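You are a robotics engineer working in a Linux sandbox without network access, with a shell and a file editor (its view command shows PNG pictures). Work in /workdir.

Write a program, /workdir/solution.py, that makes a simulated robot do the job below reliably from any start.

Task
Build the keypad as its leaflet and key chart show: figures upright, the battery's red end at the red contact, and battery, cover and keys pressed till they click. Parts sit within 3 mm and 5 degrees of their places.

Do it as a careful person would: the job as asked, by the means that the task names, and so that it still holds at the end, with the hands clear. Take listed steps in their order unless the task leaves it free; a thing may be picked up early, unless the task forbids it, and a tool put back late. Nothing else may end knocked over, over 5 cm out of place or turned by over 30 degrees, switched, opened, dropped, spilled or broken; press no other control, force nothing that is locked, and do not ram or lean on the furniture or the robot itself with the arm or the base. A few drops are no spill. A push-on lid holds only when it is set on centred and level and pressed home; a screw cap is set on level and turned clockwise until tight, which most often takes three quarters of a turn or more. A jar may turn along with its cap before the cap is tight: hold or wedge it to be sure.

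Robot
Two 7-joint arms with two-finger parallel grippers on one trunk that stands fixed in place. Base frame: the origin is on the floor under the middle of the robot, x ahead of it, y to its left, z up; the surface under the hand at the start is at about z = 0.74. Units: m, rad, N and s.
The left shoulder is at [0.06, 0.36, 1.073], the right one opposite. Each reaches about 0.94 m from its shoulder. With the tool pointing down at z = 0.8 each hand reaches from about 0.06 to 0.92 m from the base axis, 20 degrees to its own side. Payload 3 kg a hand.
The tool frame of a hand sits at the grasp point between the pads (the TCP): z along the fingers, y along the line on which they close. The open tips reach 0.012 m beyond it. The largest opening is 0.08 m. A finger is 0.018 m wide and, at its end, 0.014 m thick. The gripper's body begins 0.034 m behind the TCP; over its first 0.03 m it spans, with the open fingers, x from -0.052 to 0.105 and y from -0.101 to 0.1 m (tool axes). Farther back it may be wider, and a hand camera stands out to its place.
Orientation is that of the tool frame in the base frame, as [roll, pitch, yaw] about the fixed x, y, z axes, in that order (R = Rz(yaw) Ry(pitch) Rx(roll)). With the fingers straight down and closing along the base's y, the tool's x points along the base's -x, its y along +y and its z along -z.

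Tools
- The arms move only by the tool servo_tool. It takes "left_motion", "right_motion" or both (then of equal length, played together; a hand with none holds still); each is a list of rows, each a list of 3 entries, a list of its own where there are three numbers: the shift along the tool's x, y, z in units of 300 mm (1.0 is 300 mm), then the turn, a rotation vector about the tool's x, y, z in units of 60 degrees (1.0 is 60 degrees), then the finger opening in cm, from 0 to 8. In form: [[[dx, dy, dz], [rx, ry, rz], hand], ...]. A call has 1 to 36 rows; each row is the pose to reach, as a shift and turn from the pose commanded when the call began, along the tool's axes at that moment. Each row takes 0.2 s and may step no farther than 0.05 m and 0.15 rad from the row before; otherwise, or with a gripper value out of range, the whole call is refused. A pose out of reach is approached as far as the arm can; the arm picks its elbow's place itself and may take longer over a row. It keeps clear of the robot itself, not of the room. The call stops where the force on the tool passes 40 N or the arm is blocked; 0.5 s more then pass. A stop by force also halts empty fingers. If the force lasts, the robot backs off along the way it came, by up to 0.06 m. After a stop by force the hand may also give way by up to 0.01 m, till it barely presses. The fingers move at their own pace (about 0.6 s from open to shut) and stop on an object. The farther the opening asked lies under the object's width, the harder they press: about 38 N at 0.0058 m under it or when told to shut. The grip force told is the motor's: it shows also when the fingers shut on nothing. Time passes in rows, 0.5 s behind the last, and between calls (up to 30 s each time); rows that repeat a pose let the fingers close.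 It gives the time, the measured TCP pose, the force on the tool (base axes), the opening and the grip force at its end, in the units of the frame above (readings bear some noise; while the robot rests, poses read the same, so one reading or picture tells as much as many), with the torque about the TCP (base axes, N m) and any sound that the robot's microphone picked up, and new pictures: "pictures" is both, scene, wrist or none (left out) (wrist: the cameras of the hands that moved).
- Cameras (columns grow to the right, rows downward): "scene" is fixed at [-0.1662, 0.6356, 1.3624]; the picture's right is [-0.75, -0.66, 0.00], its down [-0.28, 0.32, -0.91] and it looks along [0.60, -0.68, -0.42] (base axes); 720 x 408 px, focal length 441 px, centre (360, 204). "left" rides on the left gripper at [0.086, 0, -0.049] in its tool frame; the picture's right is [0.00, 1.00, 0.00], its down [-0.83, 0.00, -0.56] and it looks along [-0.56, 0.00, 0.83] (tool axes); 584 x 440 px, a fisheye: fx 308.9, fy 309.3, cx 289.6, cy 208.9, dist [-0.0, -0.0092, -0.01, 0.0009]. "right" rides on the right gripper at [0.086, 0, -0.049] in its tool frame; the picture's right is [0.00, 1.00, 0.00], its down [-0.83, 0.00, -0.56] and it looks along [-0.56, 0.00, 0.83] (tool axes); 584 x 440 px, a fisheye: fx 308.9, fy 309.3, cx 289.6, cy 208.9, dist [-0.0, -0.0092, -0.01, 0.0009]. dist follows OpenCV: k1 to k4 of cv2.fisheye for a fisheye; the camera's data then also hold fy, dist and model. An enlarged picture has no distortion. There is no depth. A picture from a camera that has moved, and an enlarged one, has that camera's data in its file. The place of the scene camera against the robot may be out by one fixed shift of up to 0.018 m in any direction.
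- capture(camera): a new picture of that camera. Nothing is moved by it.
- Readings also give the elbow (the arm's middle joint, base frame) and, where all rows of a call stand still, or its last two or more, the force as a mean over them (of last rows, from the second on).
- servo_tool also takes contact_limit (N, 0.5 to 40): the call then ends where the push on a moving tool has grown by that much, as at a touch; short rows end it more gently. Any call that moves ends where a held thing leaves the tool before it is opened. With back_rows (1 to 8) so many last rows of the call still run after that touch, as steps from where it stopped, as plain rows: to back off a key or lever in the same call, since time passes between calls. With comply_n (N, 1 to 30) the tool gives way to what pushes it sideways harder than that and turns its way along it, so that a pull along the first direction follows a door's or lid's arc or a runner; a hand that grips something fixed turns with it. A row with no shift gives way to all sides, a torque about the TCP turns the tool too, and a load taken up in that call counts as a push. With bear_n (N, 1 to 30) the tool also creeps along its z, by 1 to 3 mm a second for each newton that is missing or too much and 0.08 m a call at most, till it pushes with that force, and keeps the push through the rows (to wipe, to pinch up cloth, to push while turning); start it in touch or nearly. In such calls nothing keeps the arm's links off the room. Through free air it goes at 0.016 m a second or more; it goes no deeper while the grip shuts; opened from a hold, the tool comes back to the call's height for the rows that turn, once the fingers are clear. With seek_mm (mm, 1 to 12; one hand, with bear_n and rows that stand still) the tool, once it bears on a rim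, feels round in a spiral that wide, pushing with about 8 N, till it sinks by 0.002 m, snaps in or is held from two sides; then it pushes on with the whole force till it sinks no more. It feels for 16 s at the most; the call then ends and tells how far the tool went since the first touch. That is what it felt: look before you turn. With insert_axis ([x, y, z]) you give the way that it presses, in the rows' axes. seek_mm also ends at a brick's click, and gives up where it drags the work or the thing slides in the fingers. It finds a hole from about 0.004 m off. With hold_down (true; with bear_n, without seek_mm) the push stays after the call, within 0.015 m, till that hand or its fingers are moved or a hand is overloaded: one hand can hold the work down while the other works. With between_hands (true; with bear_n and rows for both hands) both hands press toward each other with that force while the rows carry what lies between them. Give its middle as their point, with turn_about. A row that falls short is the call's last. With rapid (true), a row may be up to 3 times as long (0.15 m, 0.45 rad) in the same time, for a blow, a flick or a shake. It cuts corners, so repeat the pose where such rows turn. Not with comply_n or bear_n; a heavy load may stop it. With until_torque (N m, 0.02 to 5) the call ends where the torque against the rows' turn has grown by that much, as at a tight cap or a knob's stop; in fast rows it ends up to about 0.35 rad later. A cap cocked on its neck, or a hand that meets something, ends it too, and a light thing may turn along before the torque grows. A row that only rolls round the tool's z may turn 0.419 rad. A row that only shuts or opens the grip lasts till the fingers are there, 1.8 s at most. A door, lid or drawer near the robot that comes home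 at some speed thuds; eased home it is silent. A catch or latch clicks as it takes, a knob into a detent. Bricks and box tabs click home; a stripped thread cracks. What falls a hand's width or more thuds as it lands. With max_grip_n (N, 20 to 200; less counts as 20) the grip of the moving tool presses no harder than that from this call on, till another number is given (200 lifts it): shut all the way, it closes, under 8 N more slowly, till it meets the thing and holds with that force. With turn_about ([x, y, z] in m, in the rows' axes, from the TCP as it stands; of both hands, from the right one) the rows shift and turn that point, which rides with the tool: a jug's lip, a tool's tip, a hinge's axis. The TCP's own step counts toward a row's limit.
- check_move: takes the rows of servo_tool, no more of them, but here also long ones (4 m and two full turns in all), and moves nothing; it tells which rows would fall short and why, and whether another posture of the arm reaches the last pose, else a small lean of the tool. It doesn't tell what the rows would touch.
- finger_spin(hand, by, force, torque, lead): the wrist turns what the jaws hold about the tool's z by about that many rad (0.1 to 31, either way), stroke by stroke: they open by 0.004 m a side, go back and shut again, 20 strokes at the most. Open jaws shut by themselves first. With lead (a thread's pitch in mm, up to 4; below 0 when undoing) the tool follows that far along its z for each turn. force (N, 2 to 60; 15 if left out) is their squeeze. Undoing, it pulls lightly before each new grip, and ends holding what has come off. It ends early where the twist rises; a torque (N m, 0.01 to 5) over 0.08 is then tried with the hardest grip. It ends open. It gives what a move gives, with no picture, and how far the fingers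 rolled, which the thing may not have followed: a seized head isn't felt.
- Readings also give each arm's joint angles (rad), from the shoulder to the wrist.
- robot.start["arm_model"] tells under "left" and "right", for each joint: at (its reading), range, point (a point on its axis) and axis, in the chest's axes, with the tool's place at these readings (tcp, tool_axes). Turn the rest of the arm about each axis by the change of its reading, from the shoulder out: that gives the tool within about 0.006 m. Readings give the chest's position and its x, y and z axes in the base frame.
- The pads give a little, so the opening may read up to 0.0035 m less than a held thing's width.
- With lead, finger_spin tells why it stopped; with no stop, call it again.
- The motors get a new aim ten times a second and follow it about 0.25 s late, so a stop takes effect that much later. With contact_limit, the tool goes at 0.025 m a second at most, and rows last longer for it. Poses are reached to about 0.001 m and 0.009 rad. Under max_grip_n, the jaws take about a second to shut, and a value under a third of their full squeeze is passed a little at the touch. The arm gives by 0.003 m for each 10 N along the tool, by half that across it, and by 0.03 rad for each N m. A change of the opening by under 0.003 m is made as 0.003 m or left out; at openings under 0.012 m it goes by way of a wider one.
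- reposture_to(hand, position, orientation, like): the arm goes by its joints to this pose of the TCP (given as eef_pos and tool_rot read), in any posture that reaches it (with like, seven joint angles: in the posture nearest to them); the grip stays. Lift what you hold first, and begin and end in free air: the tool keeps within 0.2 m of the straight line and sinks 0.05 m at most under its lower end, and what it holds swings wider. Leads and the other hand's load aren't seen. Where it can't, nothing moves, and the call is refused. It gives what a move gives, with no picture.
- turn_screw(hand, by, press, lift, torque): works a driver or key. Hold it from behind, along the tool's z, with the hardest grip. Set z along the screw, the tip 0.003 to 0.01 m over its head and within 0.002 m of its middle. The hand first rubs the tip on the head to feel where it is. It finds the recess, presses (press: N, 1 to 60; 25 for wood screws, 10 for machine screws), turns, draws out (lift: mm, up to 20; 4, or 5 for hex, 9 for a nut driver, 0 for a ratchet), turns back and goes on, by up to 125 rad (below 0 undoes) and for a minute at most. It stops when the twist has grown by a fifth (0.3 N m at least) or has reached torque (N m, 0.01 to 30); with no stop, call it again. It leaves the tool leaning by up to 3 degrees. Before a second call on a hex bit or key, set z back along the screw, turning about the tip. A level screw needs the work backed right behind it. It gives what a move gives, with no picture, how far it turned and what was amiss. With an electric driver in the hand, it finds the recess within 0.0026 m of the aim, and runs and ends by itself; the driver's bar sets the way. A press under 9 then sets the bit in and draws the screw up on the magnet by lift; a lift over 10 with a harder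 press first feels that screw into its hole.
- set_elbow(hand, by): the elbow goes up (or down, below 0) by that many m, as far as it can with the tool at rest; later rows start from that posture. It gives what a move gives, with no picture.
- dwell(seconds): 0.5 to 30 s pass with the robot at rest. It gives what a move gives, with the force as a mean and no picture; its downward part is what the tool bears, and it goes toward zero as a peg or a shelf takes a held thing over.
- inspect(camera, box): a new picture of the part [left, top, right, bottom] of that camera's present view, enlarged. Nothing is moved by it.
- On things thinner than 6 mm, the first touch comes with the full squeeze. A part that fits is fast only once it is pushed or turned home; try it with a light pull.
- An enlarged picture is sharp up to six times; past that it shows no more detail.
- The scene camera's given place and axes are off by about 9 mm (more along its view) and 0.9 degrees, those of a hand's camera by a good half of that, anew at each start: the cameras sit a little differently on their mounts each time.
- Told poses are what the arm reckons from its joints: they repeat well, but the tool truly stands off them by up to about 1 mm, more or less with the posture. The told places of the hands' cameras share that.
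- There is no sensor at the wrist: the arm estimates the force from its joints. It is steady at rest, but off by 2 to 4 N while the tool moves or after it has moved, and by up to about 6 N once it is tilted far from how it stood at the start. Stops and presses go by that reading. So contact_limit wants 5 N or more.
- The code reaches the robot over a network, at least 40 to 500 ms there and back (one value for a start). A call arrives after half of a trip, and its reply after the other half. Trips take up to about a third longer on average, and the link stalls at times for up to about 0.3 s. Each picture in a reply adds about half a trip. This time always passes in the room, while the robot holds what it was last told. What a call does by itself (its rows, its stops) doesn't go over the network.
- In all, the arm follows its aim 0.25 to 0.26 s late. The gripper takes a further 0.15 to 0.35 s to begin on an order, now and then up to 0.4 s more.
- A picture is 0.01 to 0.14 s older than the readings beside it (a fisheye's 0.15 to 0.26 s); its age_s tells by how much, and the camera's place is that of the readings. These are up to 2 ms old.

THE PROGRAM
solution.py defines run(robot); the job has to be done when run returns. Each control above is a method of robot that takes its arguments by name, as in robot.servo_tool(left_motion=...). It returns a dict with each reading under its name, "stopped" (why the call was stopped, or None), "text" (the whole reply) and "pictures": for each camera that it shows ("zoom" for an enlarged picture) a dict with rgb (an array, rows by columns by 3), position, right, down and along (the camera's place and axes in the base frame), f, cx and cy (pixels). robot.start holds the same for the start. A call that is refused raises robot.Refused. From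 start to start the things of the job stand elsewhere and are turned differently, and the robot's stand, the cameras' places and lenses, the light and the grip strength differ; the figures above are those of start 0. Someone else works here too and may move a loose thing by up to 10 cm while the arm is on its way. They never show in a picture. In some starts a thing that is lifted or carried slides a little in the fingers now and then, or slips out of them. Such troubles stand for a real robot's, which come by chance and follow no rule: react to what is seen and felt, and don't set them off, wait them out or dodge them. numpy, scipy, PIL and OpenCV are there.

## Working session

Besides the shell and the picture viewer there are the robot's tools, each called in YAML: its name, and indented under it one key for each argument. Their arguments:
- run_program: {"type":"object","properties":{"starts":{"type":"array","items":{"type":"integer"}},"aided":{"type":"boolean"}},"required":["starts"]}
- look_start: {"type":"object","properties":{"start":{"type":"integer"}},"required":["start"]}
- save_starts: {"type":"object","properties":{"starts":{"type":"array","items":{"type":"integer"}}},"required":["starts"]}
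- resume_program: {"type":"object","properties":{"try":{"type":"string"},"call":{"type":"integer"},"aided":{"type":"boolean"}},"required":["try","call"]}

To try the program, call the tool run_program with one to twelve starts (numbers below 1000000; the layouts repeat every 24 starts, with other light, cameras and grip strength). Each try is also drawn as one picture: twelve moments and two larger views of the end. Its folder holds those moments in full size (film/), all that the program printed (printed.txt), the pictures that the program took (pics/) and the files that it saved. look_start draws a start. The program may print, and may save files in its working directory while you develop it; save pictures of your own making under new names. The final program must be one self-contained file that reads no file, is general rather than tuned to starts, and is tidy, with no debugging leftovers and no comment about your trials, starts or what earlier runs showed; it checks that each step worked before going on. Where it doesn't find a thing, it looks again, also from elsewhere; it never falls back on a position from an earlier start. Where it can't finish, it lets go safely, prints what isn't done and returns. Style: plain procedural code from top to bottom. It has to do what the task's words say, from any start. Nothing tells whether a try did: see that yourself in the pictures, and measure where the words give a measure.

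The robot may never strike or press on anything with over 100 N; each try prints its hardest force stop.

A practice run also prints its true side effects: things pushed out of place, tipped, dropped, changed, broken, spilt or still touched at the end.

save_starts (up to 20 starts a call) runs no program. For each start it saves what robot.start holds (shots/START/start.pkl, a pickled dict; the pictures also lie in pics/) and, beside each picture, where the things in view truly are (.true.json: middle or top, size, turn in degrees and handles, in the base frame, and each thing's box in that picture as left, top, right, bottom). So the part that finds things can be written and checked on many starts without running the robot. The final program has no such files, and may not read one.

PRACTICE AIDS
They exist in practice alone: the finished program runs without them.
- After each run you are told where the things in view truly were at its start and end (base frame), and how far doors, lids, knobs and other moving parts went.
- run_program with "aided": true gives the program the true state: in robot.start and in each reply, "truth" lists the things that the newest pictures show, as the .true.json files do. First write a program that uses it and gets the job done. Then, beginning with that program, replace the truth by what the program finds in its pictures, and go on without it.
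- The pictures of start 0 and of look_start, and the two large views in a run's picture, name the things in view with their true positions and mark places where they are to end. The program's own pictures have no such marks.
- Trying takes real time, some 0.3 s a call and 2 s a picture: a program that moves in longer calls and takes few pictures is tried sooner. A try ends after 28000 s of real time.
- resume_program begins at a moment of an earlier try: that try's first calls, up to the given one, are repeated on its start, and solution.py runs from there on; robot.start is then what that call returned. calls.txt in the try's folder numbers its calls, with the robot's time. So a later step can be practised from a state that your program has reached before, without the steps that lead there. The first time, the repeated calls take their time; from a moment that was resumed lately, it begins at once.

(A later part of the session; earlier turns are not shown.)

View /workdir/dev/sheet0.png

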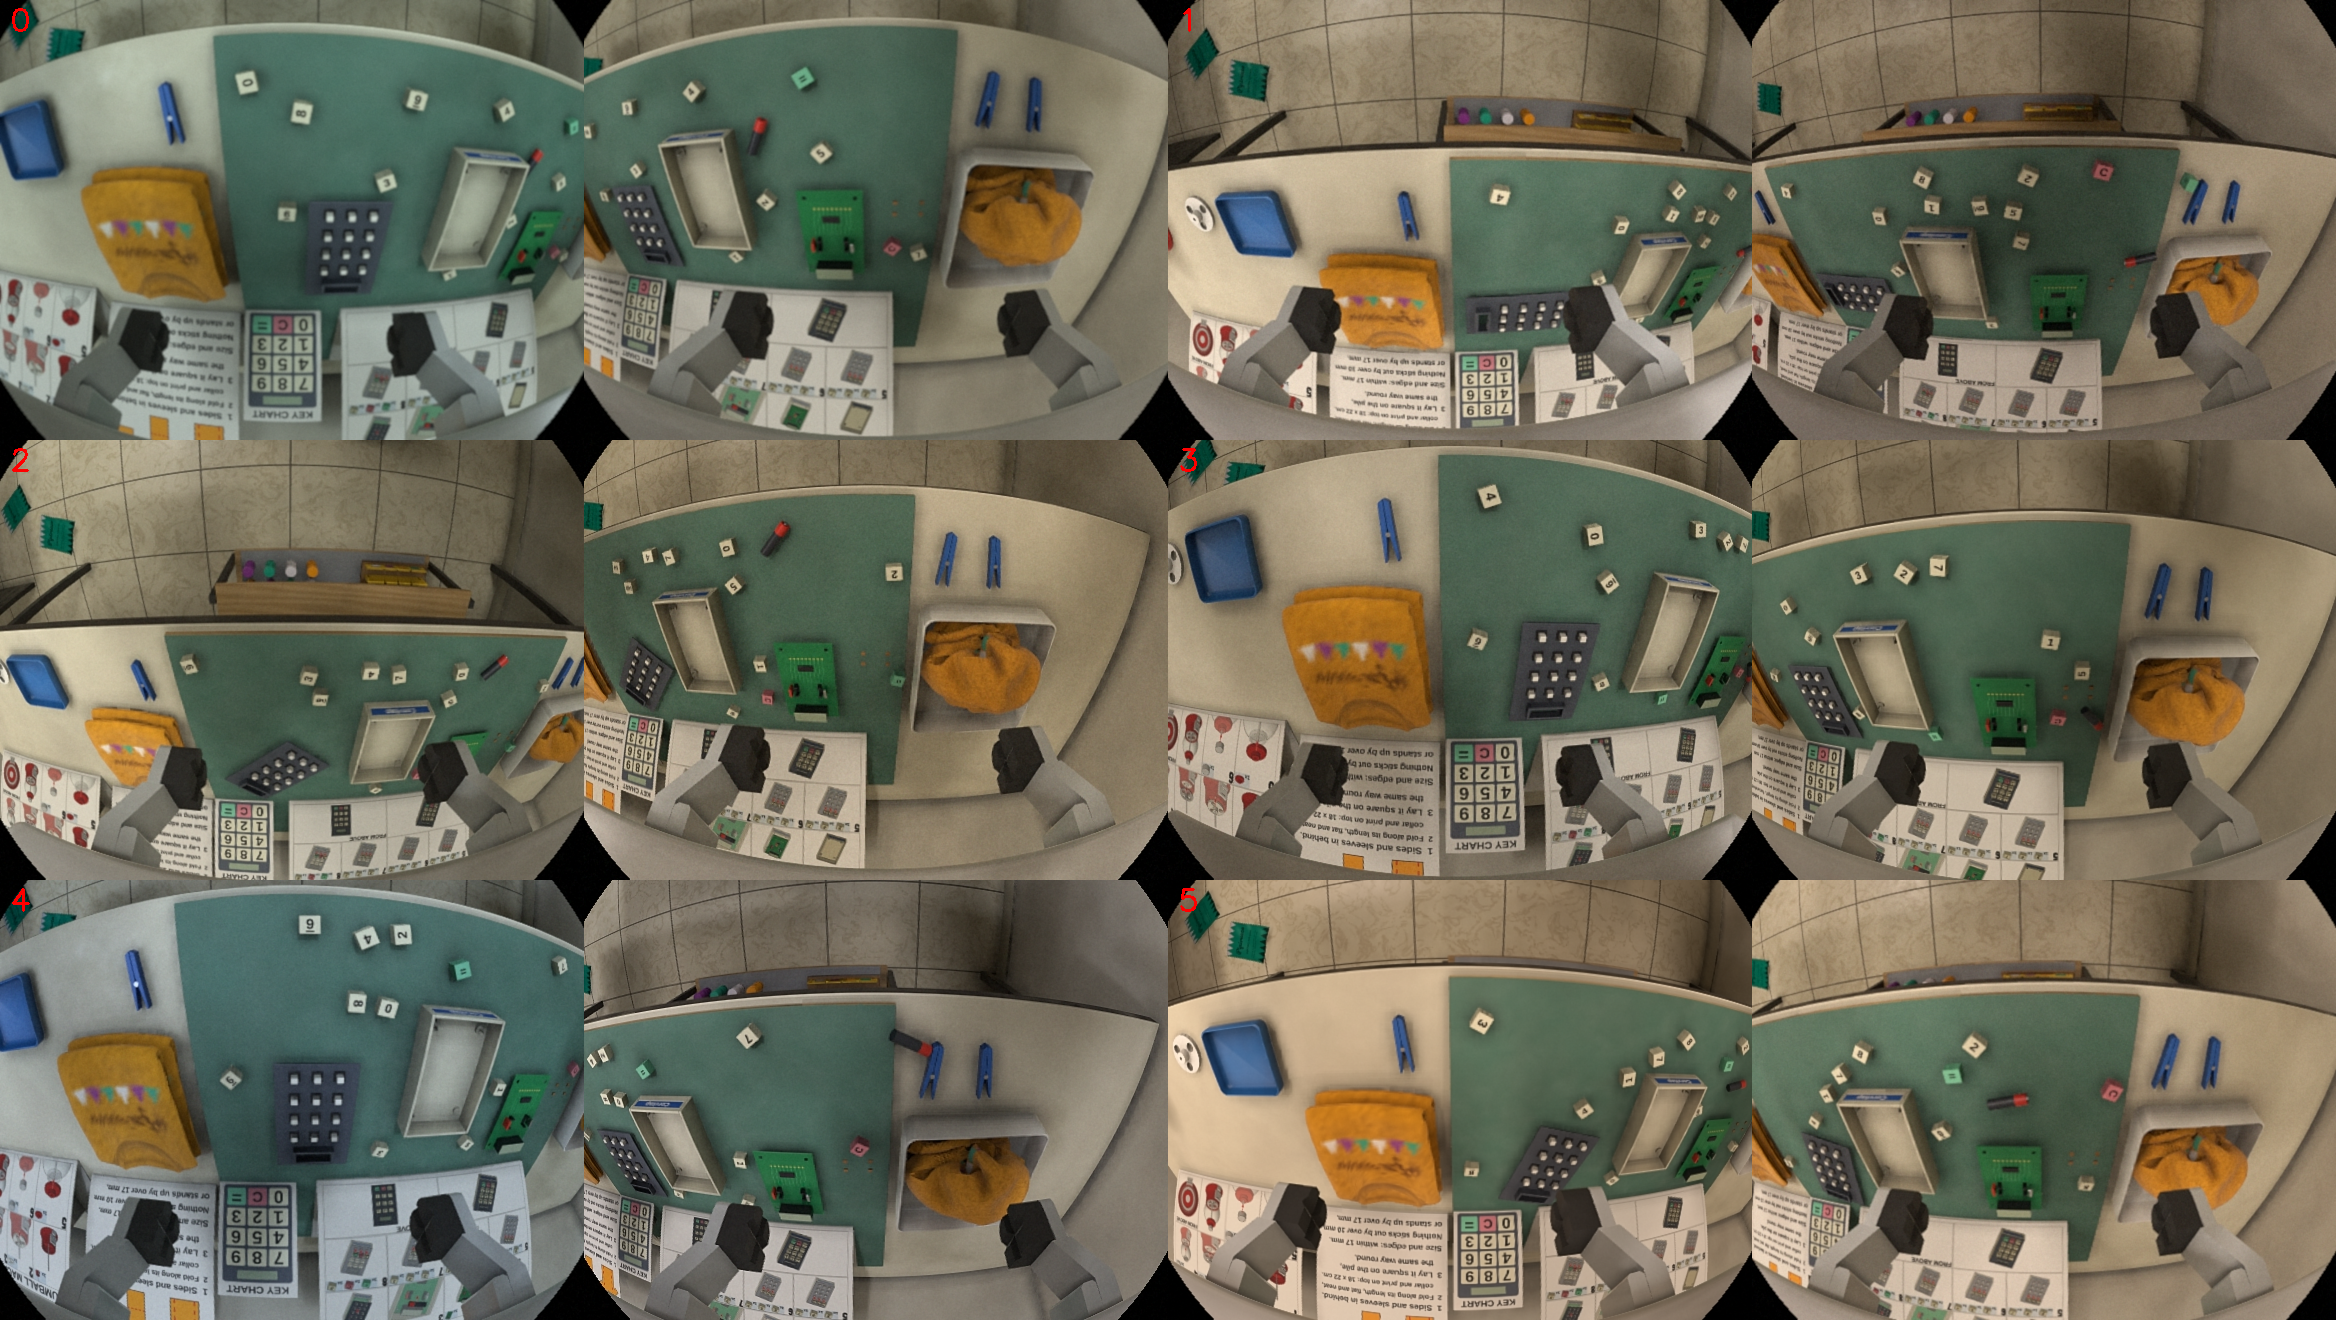

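View /workdir/dev/sheet1.png

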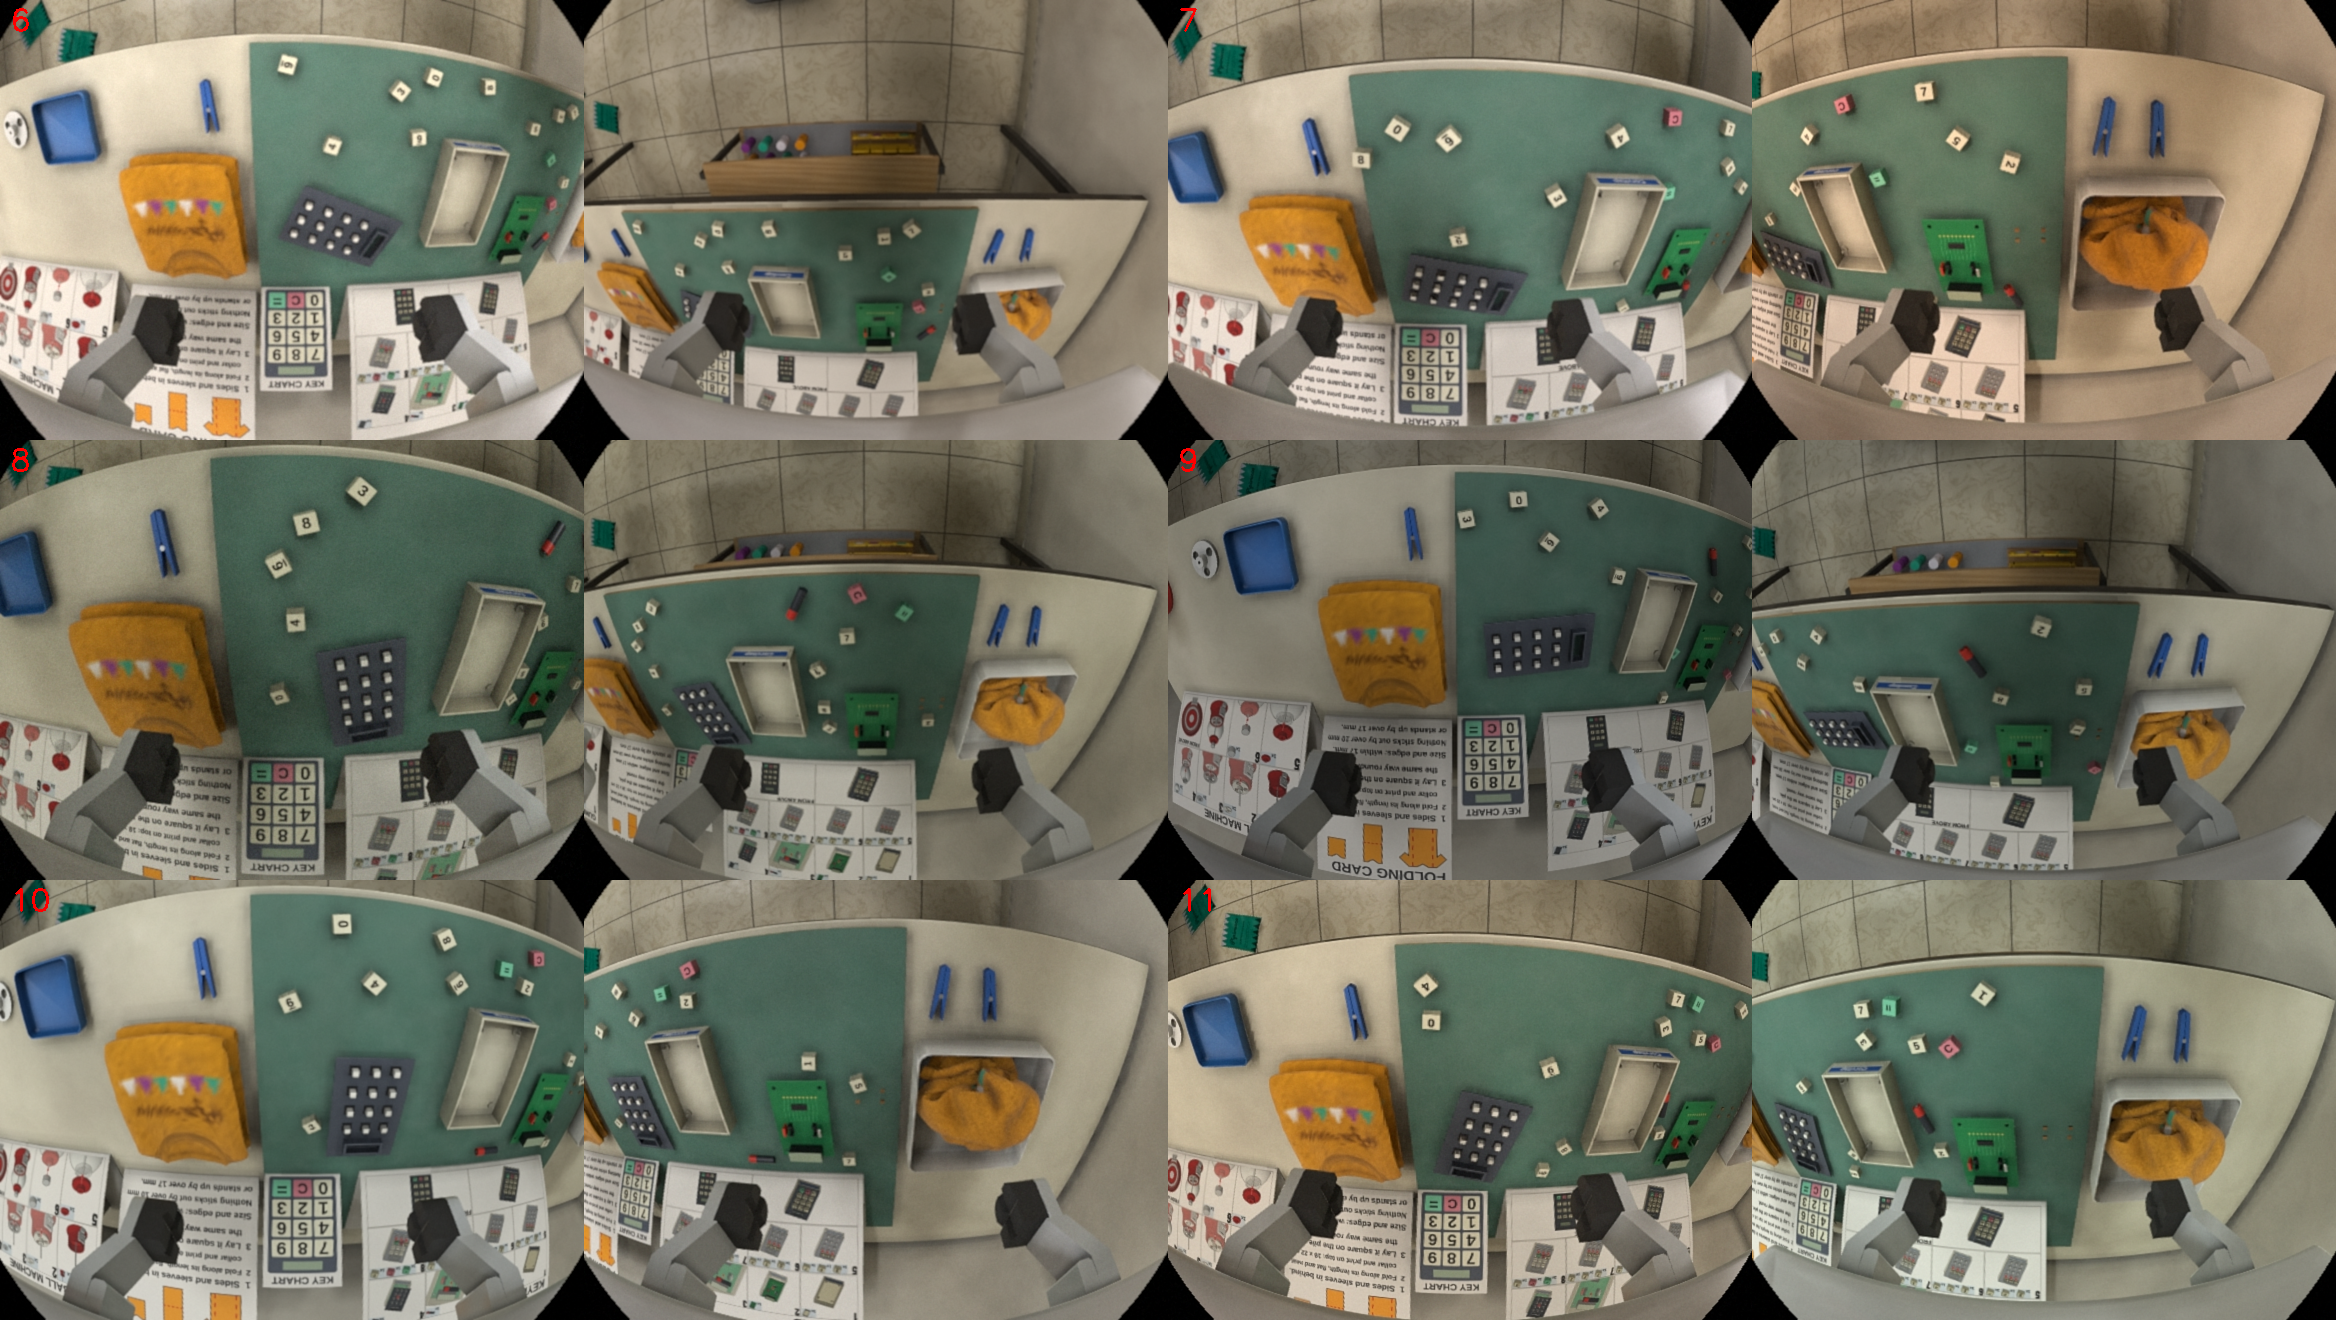

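View /workdir/dev/sheet2.png

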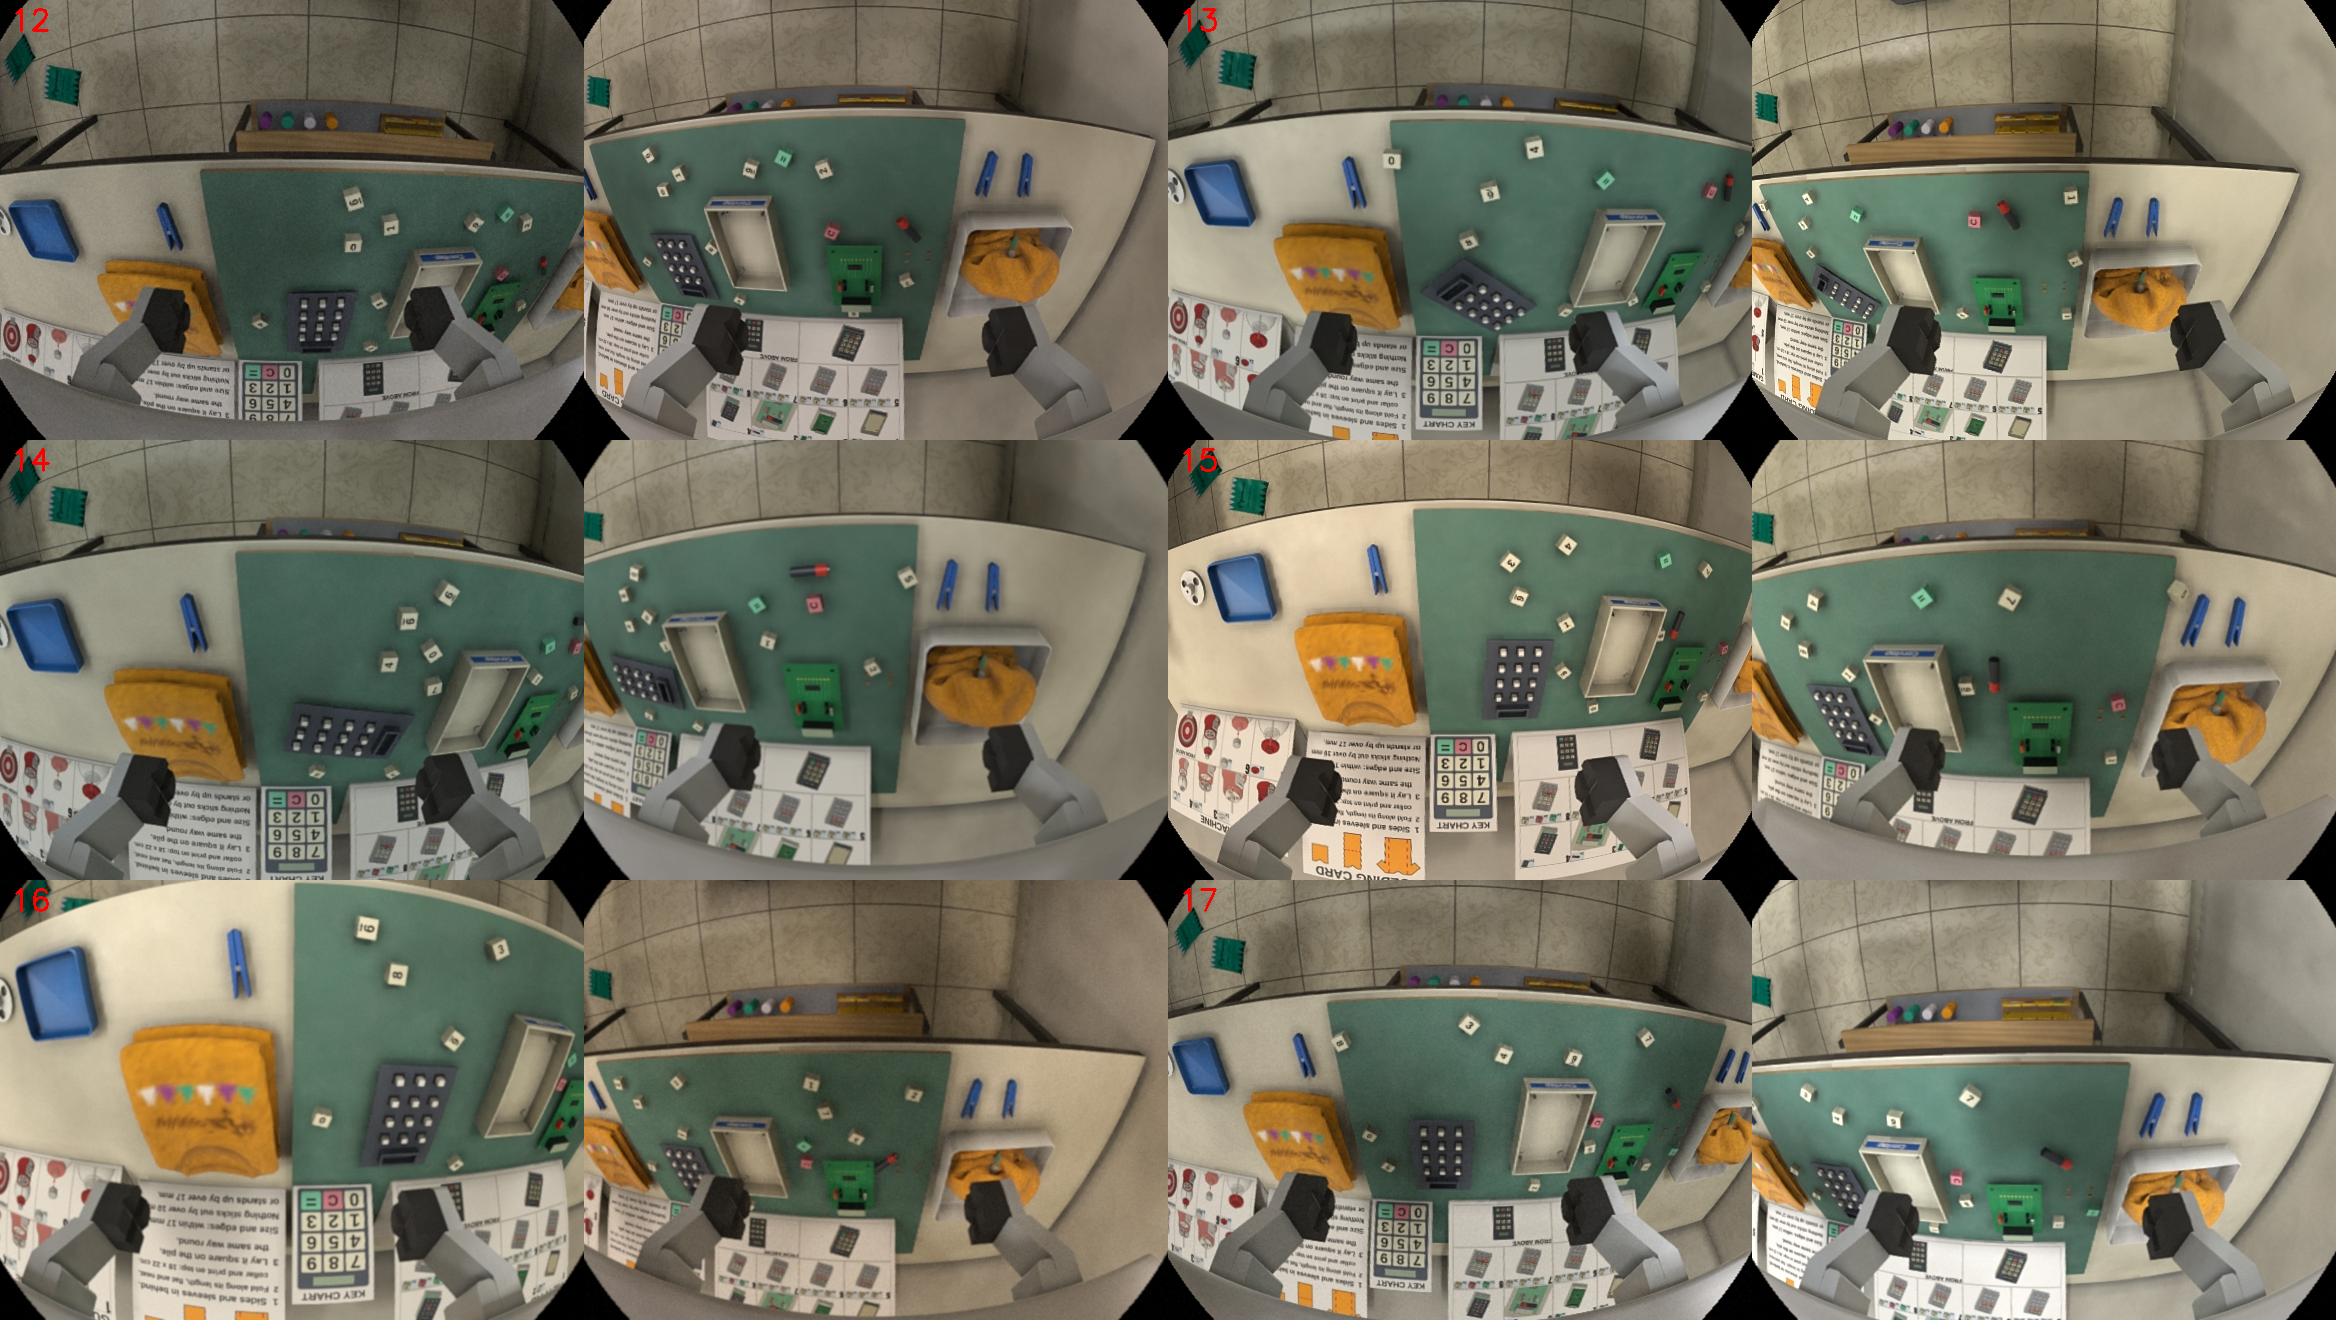

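View /workdir/dev/sheet3.png

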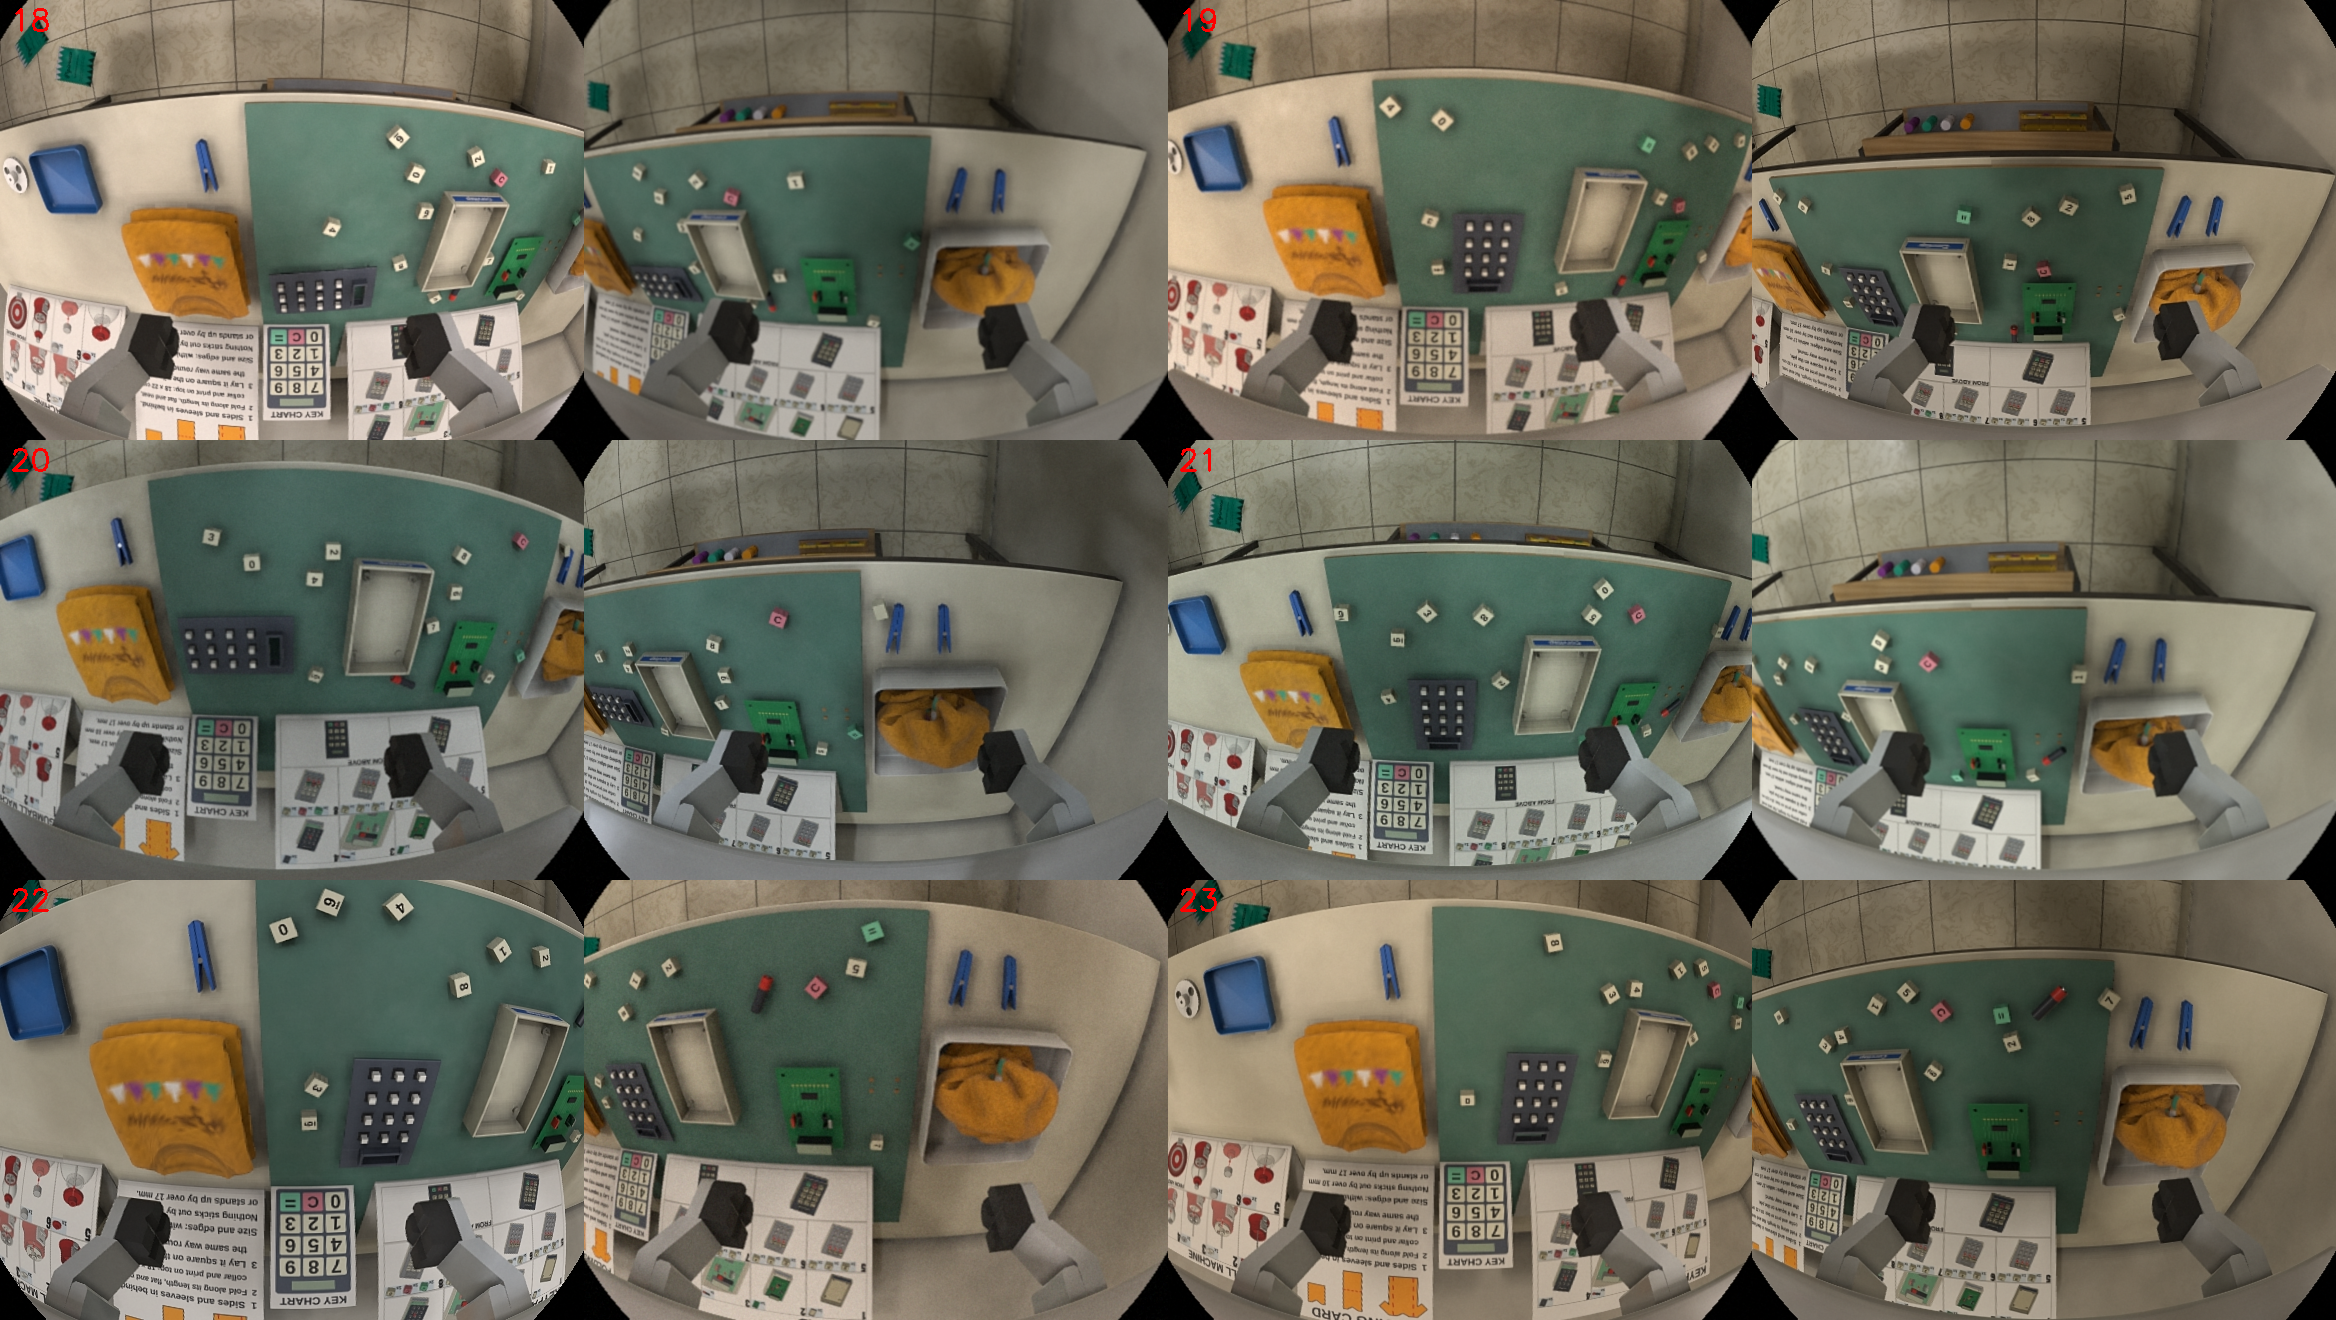

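```bash
cd /workdir; cat > dev/base.py <<'E'
import numpy as np, cv2, pickle, time
from scipy.spatial.transform import Rotation as Rot
DOWN = np.diag([-1., 1., -1.])
S = {}
def note(r):
    S['r'] = r
    return r
def pose(hand):
    r = S['r']
    return np.array(r[hand + '_eef_pos']), Rot.from_euler('xyz', r[hand + '_tool_rot']).as_matrix()
def rz(a): return Rot.from_euler('z', a).as_matrix()
def ry(a): return Rot.from_euler('y', a).as_matrix()
def rx(a): return Rot.from_euler('x', a).as_matrix()
def rows_to(hand, way, opening, step=0.045, turn=0.14):
    p0, R0 = pose(hand)
    rows, p, R = [], p0, R0
    for q, Q in way:
        q = np.array(q, float)
        w = Rot.from_matrix(R.T @ Q).as_rotvec()
        n = max(1, int(np.ceil(max(np.linalg.norm(q - p) / step, np.linalg.norm(w) / turn))))
        for i in range(1, n + 1):
            pi = p + (q - p) * i / n
            Ri = R @ Rot.from_rotvec(w * i / n).as_matrix()
            rows.append([list(map(float, R0.T @ (pi - p0) / 0.3)), list(map(float, Rot.from_matrix(R0.T @ Ri).as_rotvec() / (np.pi / 3))), float(opening * 100)])
        p, R = q, Q
    return rows
def go(hand, p, R, opening, step=0.045, hold=0, **kw):
    rows = rows_to(hand, [(p, R)], opening, step)
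    rows += [rows[-1]] * hold
    r = note(S['robot'].servo_tool(**{hand + '_motion': rows}, **kw))
    return r
def show(tag, hand):
    r = S['r']
    print(tag, 't', r['time_s'], r[hand + '_eef_pos'], r[hand + '_tool_rot'], 'F', r[hand + '_wrist_force'], 'T', r[hand + '_ft_torque'], 'open', r[hand + '_opening'], r[hand + '_grasp_force'], 'stop', r['stopped'])
E
cat > dev/e1.py <<'E'
def run(robot):
    S['robot'] = robot; note(robot.start)
    r = go('left', [0.78, 0.2, 0.98], ry(-0.35) @ DOWN, 0.08, pictures='wrist')
    print(r['text'])
    for box in ([100,100,480,385],[150,130,300,243],[290,130,440,243],[150,220,300,333],[290,220,440,333]):
        z = robot.inspect(camera='left', box=box)
        print(z['text']); print({k:(v.shape if k=='rgb' else v) for k,v in z['pictures']['zoom'].items()})
    r = go('left', [0.80, 0.225, 0.86], DOWN, 0.08, pictures='wrist')
    show('board','left')
    z = robot.inspect(camera='left', box=[200,100,380,300])
    r = go('left', [0.76, 0.06, 0.88], DOWN, 0.08, pictures='wrist')
    show('case','left')
    z = robot.inspect(camera='left', box=[180,60,400,300])
    r = go('left', [0.6, 0.3, 1.0], DOWN, 0.08)
    r = go('right', [0.80, -0.115, 0.86], DOWN, 0.08, pictures='wrist')
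    show('cover','right')
    z = robot.inspect(camera='right', box=[180,60,400,300])
E
cat dev/base.py dev/e1.py > solution.py
```

```text
(no output)
```

run_program:
  starts: [0]
  aided: true

```text
start 0: the program ran to its end; ended at 11 s after 13 calls; force stops 0; side effects: none; picture: runs/004_start0/film.png
truly, at the start (base frame, m): circuit board middle [0.816, 0.225, 0.77], turned -90.0 degrees; battery cell middle [0.665, 0.139, 0.756], turned 154.0 degrees; keypad cover middle [0.815, -0.115, 0.76], turned -90.0 degrees; seven key cap middle [0.849, 0.35, 0.756], turned 116.0 degrees; eight key cap middle [0.62, -0.178, 0.756], turned 171.0 degrees; nine key cap middle [0.6, -0.06, 0.756], turned 82.0 degrees; four key cap middle [0.597, 0.061, 0.756], turned 129.0 degrees; five key cap middle [0.688, 0.22, 0.756], turned 128.0 degrees; six key cap middle [0.743, -0.193, 0.756], turned 86.0 degrees; one key cap middle [0.861, 0.062, 0.756], turned -58.0 degrees; two key cap middle [0.757, 0.137, 0.756], turned -140.0 degrees; three key cap middle [0.699, -0.079, 0.756], turned 115.0 degrees; zero key cap middle [0.588, -0.231, 0.756], turned 11.0 degrees; clear key cap middle [0.837, 0.31, 0.756], turned 145.0 degrees; total key cap middle [0.596, 0.205, 0.756], turned -62.0 degrees; peg middle [0.62, -0.32, 0.746], turned 5.0 degrees
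truly, at the end (base frame, m): circuit board middle [0.816, 0.225, 0.77], turned -90.0 degrees; battery cell middle [0.665, 0.139, 0.756], turned 154.0 degrees; keypad cover middle [0.815, -0.115, 0.76], turned -90.0 degrees; seven key cap middle [0.849, 0.35, 0.756], turned 116.0 degrees; eight key cap middle [0.62, -0.178, 0.756], turned 171.0 degrees; nine key cap middle [0.6, -0.06, 0.756], turned 82.0 degrees; four key cap middle [0.597, 0.061, 0.756], turned 129.0 degrees; five key cap middle [0.688, 0.22, 0.756], turned 128.0 degrees; six key cap middle [0.743, -0.193, 0.756], turned 86.0 degrees; one key cap middle [0.861, 0.062, 0.756], turned -58.0 degrees; two key cap middle [0.757, 0.137, 0.756], turned -140.0 degrees; three key cap middle [0.699, -0.079, 0.756], turned 115.0 degrees; clear key cap middle [0.837, 0.31, 0.756], turned 145.0 degrees; total key cap middle [0.596, 0.205, 0.756], turned -62.0 degrees; green kit board middle [0.84, 0.055, 0.828], turned -90.0 degrees; keypad case middle [0.74, 0.055, 0.767], turned -90.0 degrees
5]
left_opening: 0.0801
left_grasp_force: 0.1
left_joint angles: [0.202, 0.517, 0.028, 1.686, -0.161, 0.607, 0.344]
left_elbow: [0.2831, 0.312, 1.307]
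right_eef_pos: [0.6171, -0.1941, 1.0126]
right_tool_rot: [3.141, 0.0, 3.142]
right_wrist_force: [1.4, -2.0, -1.2]
right_ft_torque: [0.41, 0.3, -0.15]
right_opening: 0.0801
right_grasp_force: 0.0
right_joint angles: [0.183, 0.161, 0.11, 2.021, -0.021, 0.962, 0.304]
right_elbow: [0.187, -0.3269, 1.3718]
left joints allow a turn about the tool's z of: [4.363, -2.269]
chest position: [-0.0003, 0.0, 1.0731]
chest axes: [[1.0, 0.0, 0.0003], [0.0, 1.0, 0.0], [-0.0003, 0.0, 1.0]]
1.14 times; it has an f, cx and cy of its own
{'position': array([0.6832, 0.1995, 0.9963]), 'right': array([-0.004 ,  1.    , -0.0022]), 'down': array([0.5828, 0.0041, 0.8126]), 'along': array([ 0.8126,  0.002 , -0.5828]), 'f': 353.2, 'cx': 291.0, 'cy': 232.2, 'age_s': 0.19, 'rgb': (584, 584, 3)}
3.55 times; it has an f, cx and cy of its own
{'position': array([0.6832, 0.1996, 0.9962]), 'right': array([-0.004 ,  1.    , -0.0023]), 'down': array([0.5819, 0.0042, 0.8133]), 'along': array([ 0.8132,  0.002 , -0.5819]), 'f': 1097.6, 'cx': 546.0, 'cy': 380.8, 'age_s': 0.22, 'rgb': (584, 584, 3)}
3.49 times; it has an f, cx and cy of its own
{'position': array([0.6831, 0.1998, 0.9963]), 'right': array([-0.0041,  1.    , -0.0023]), 'down': array([0.5816, 0.0042, 0.8134]), 'along': array([ 0.8134,  0.002 , -0.5816]), 'f': 1077.6, 'cx': -1.7, 'cy': 380.1, 'age_s': 0.21, 'rgb': (584, 584, 3)}
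3.42 times; it has an f, cx and cy of its own
{'position': array([0.6831, 0.1998, 0.9964]), 'right': array([-0.0041,  1.    , -0.0023]), 'down': array([0.5816, 0.0042, 0.8134]), 'along': array([ 0.8134,  0.002 , -0.5816]), 'f': 1055.9, 'cx': 546.1, 'cy': 30.5, 'age_s': 0.193, 'rgb': (584, 584, 3)}
3.35 times; it has an f, cx and cy of its own
{'position': array([0.6831, 0.1998, 0.9964]), 'right': array([-0.0042,  1.    , -0.0023]), 'down': array([0.5816, 0.0043, 0.8134]), 'along': array([ 0.8134,  0.002 , -0.5816]), 'f': 1035.8, 'cx': -1.6, 'cy': 32.0, 'age_s': 0.204, 'rgb': (584, 584, 3)}
board t 4.2 [0.7998, 0.225, 0.8582] [-3.14, 0.0, -3.142] F [-0.2, 1.2, 0.4] T [-0.14, -0.04, 0.1] open 0.0801 0.2 stop None
case t 6.0 [0.7601, 0.0604, 0.8803] [3.14, 0.003, -3.14] F [-1.2, 1.2, -0.7] T [-0.25, -0.11, 0.17] open 0.0801 0.0 stop None
cover t 10.3 [0.7999, -0.1153, 0.8606] [-3.142, -0.004, -3.141] F [1.0, -1.9, -0.3] T [0.27, 0.09, 0.0] open 0.0801 0.1 stop None
```

```bash
cd /workdir; ls -R runs/004_start0; cat runs/004_start0/calls.txt | cut -c1-250; head -30 runs/004_start0/printed.txt
```

```text
runs/004_start0:
calls.txt
film
film.png
pics
printed.txt
solution.py

runs/004_start0/film:
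00_0s.png
01_0s.png
02_0s.png
03_6s.png
04_6s.png
05_6s.png
06_6s.png
07_6s.png
08_6s.png
09_11s.png
10_11s.png
11_11s.png

runs/004_start0/pics:
000_left.json
000_left.png
000_right.json
000_right.png
000_scene.json
000_scene.png
001_left.json
001_left.png
002_zoom.json
002_zoom.png
003_zoom.json
003_zoom.png
004_zoom.json
004_zoom.png
005_zoom.json
005_zoom.png
006_zoom.json
006_zoom.png
007_left.json
007_left.png
008_zoom.json
008_zoom.png
009_left.json
009_left.png
011_zoom.json
011_zoom.png
013_right.json
013_right.png
014_zoom.json
014_zoom.png
1 1.6 s servo_tool
2 1.9 s inspect
3 2.1 s inspect
4 2.3 s inspect
5 2.5 s inspect
6 2.7 s inspect
7 4.2 s servo_tool
8 4.4 s inspect
9 6.0 s servo_tool
10 6.2 s inspect
11 8.3 s servo_tool
12 10.3 s servo_tool
13 10.5 s inspect
time_s: 1.6
left_eef_pos: [0.7798, 0.2, 0.9809]
left_tool_rot: [3.142, 0.348, -3.138]
left_wrist_force: [-1.1, 1.7, 0.5]
left_ft_torque: [-0.14, -0.02, 0.15]
left_opening: 0.0801
left_grasp_force: 0.1
left_joint angles: [0.202, 0.517, 0.028, 1.686, -0.161, 0.607, 0.344]
left_elbow: [0.2831, 0.312, 1.307]
right_eef_pos: [0.6171, -0.1941, 1.0126]
right_tool_rot: [3.141, 0.0, 3.142]
right_wrist_force: [1.4, -2.0, -1.2]
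right_ft_torque: [0.41, 0.3, -0.15]
right_opening: 0.0801
right_grasp_force: 0.0
right_joint angles: [0.183, 0.161, 0.11, 2.021, -0.021, 0.962, 0.304]
right_elbow: [0.187, -0.3269, 1.3718]
left joints allow a turn about the tool's z of: [4.363, -2.269]
chest position: [-0.0003, 0.0, 1.0731]
chest axes: [[1.0, 0.0, 0.0003], [0.0, 1.0, 0.0], [-0.0003, 0.0, 1.0]]
1.14 times; it has an f, cx and cy of its own
{'position': array([0.6832, 0.1995, 0.9963]), 'right': array([-0.004 ,  1.    , -0.0022]), 'down': array([0.5828, 0.0041, 0.8126]), 'along': array([ 0.8126,  0.002 , -0.5828]), 'f': 353.2, 'cx': 291.0, 'cy': 232.2, 'age_s': 0.19, 'rgb': (584, 584, 3)}
3.55 times; it has an f, cx and cy of its own
{'position': array([0.6832, 0.1996, 0.9962]), 'right': array([-0.004 ,  1.    , -0.0023]), 'down': array([0.5819, 0.0042, 0.8133]), 'along': array([ 0.8132,  0.002 , -0.5819]), 'f': 1097.6, 'cx': 546.0, 'cy': 380.8, 'age_s': 0.22, 'rgb': (584, 584, 3)}
3.49 times; it has an f, cx and cy of its own
{'position': array([0.6831, 0.1998, 0.9963]), 'right': array([-0.0041,  1.    , -0.0023]), 'down': array([0.5816, 0.0042, 0.8134]), 'along': array([ 0.8134,  0.002 , -0.5816]), 'f': 1077.6, 'cx': -1.7, 'cy': 380.1, 'age_s': 0.21, 'rgb': (584, 584, 3)}
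3.42 times; it has an f, cx and cy of its own
{'position': array([0.6831, 0.1998, 0.9964]), 'right': array([-0.0041,  1.    , -0.0023]), 'down': array([0.5816, 0.0042, 0.8134]), 'along': array([ 0.8134,  0.002 , -0.5816]), 'f': 1055.9, 'cx': 546.1, 'cy': 30.5, 'age_s': 0.193, 'rgb': (584, 584, 3)}
3.35 times; it has an f, cx and cy of its own
{'position': array([0.6831, 0.1998, 0.9964]), 'right': array([-0.0042,  1.    , -0.0023]), 'down': array([0.5816, 0.0043, 0.8134]), 'along': array([ 0.8134,  0.002 , -0.5816]), 'f': 1035.8, 'cx': -1.6, 'cy': 32.0, 'age_s': 0.204, 'rgb': (584, 584, 3)}
```

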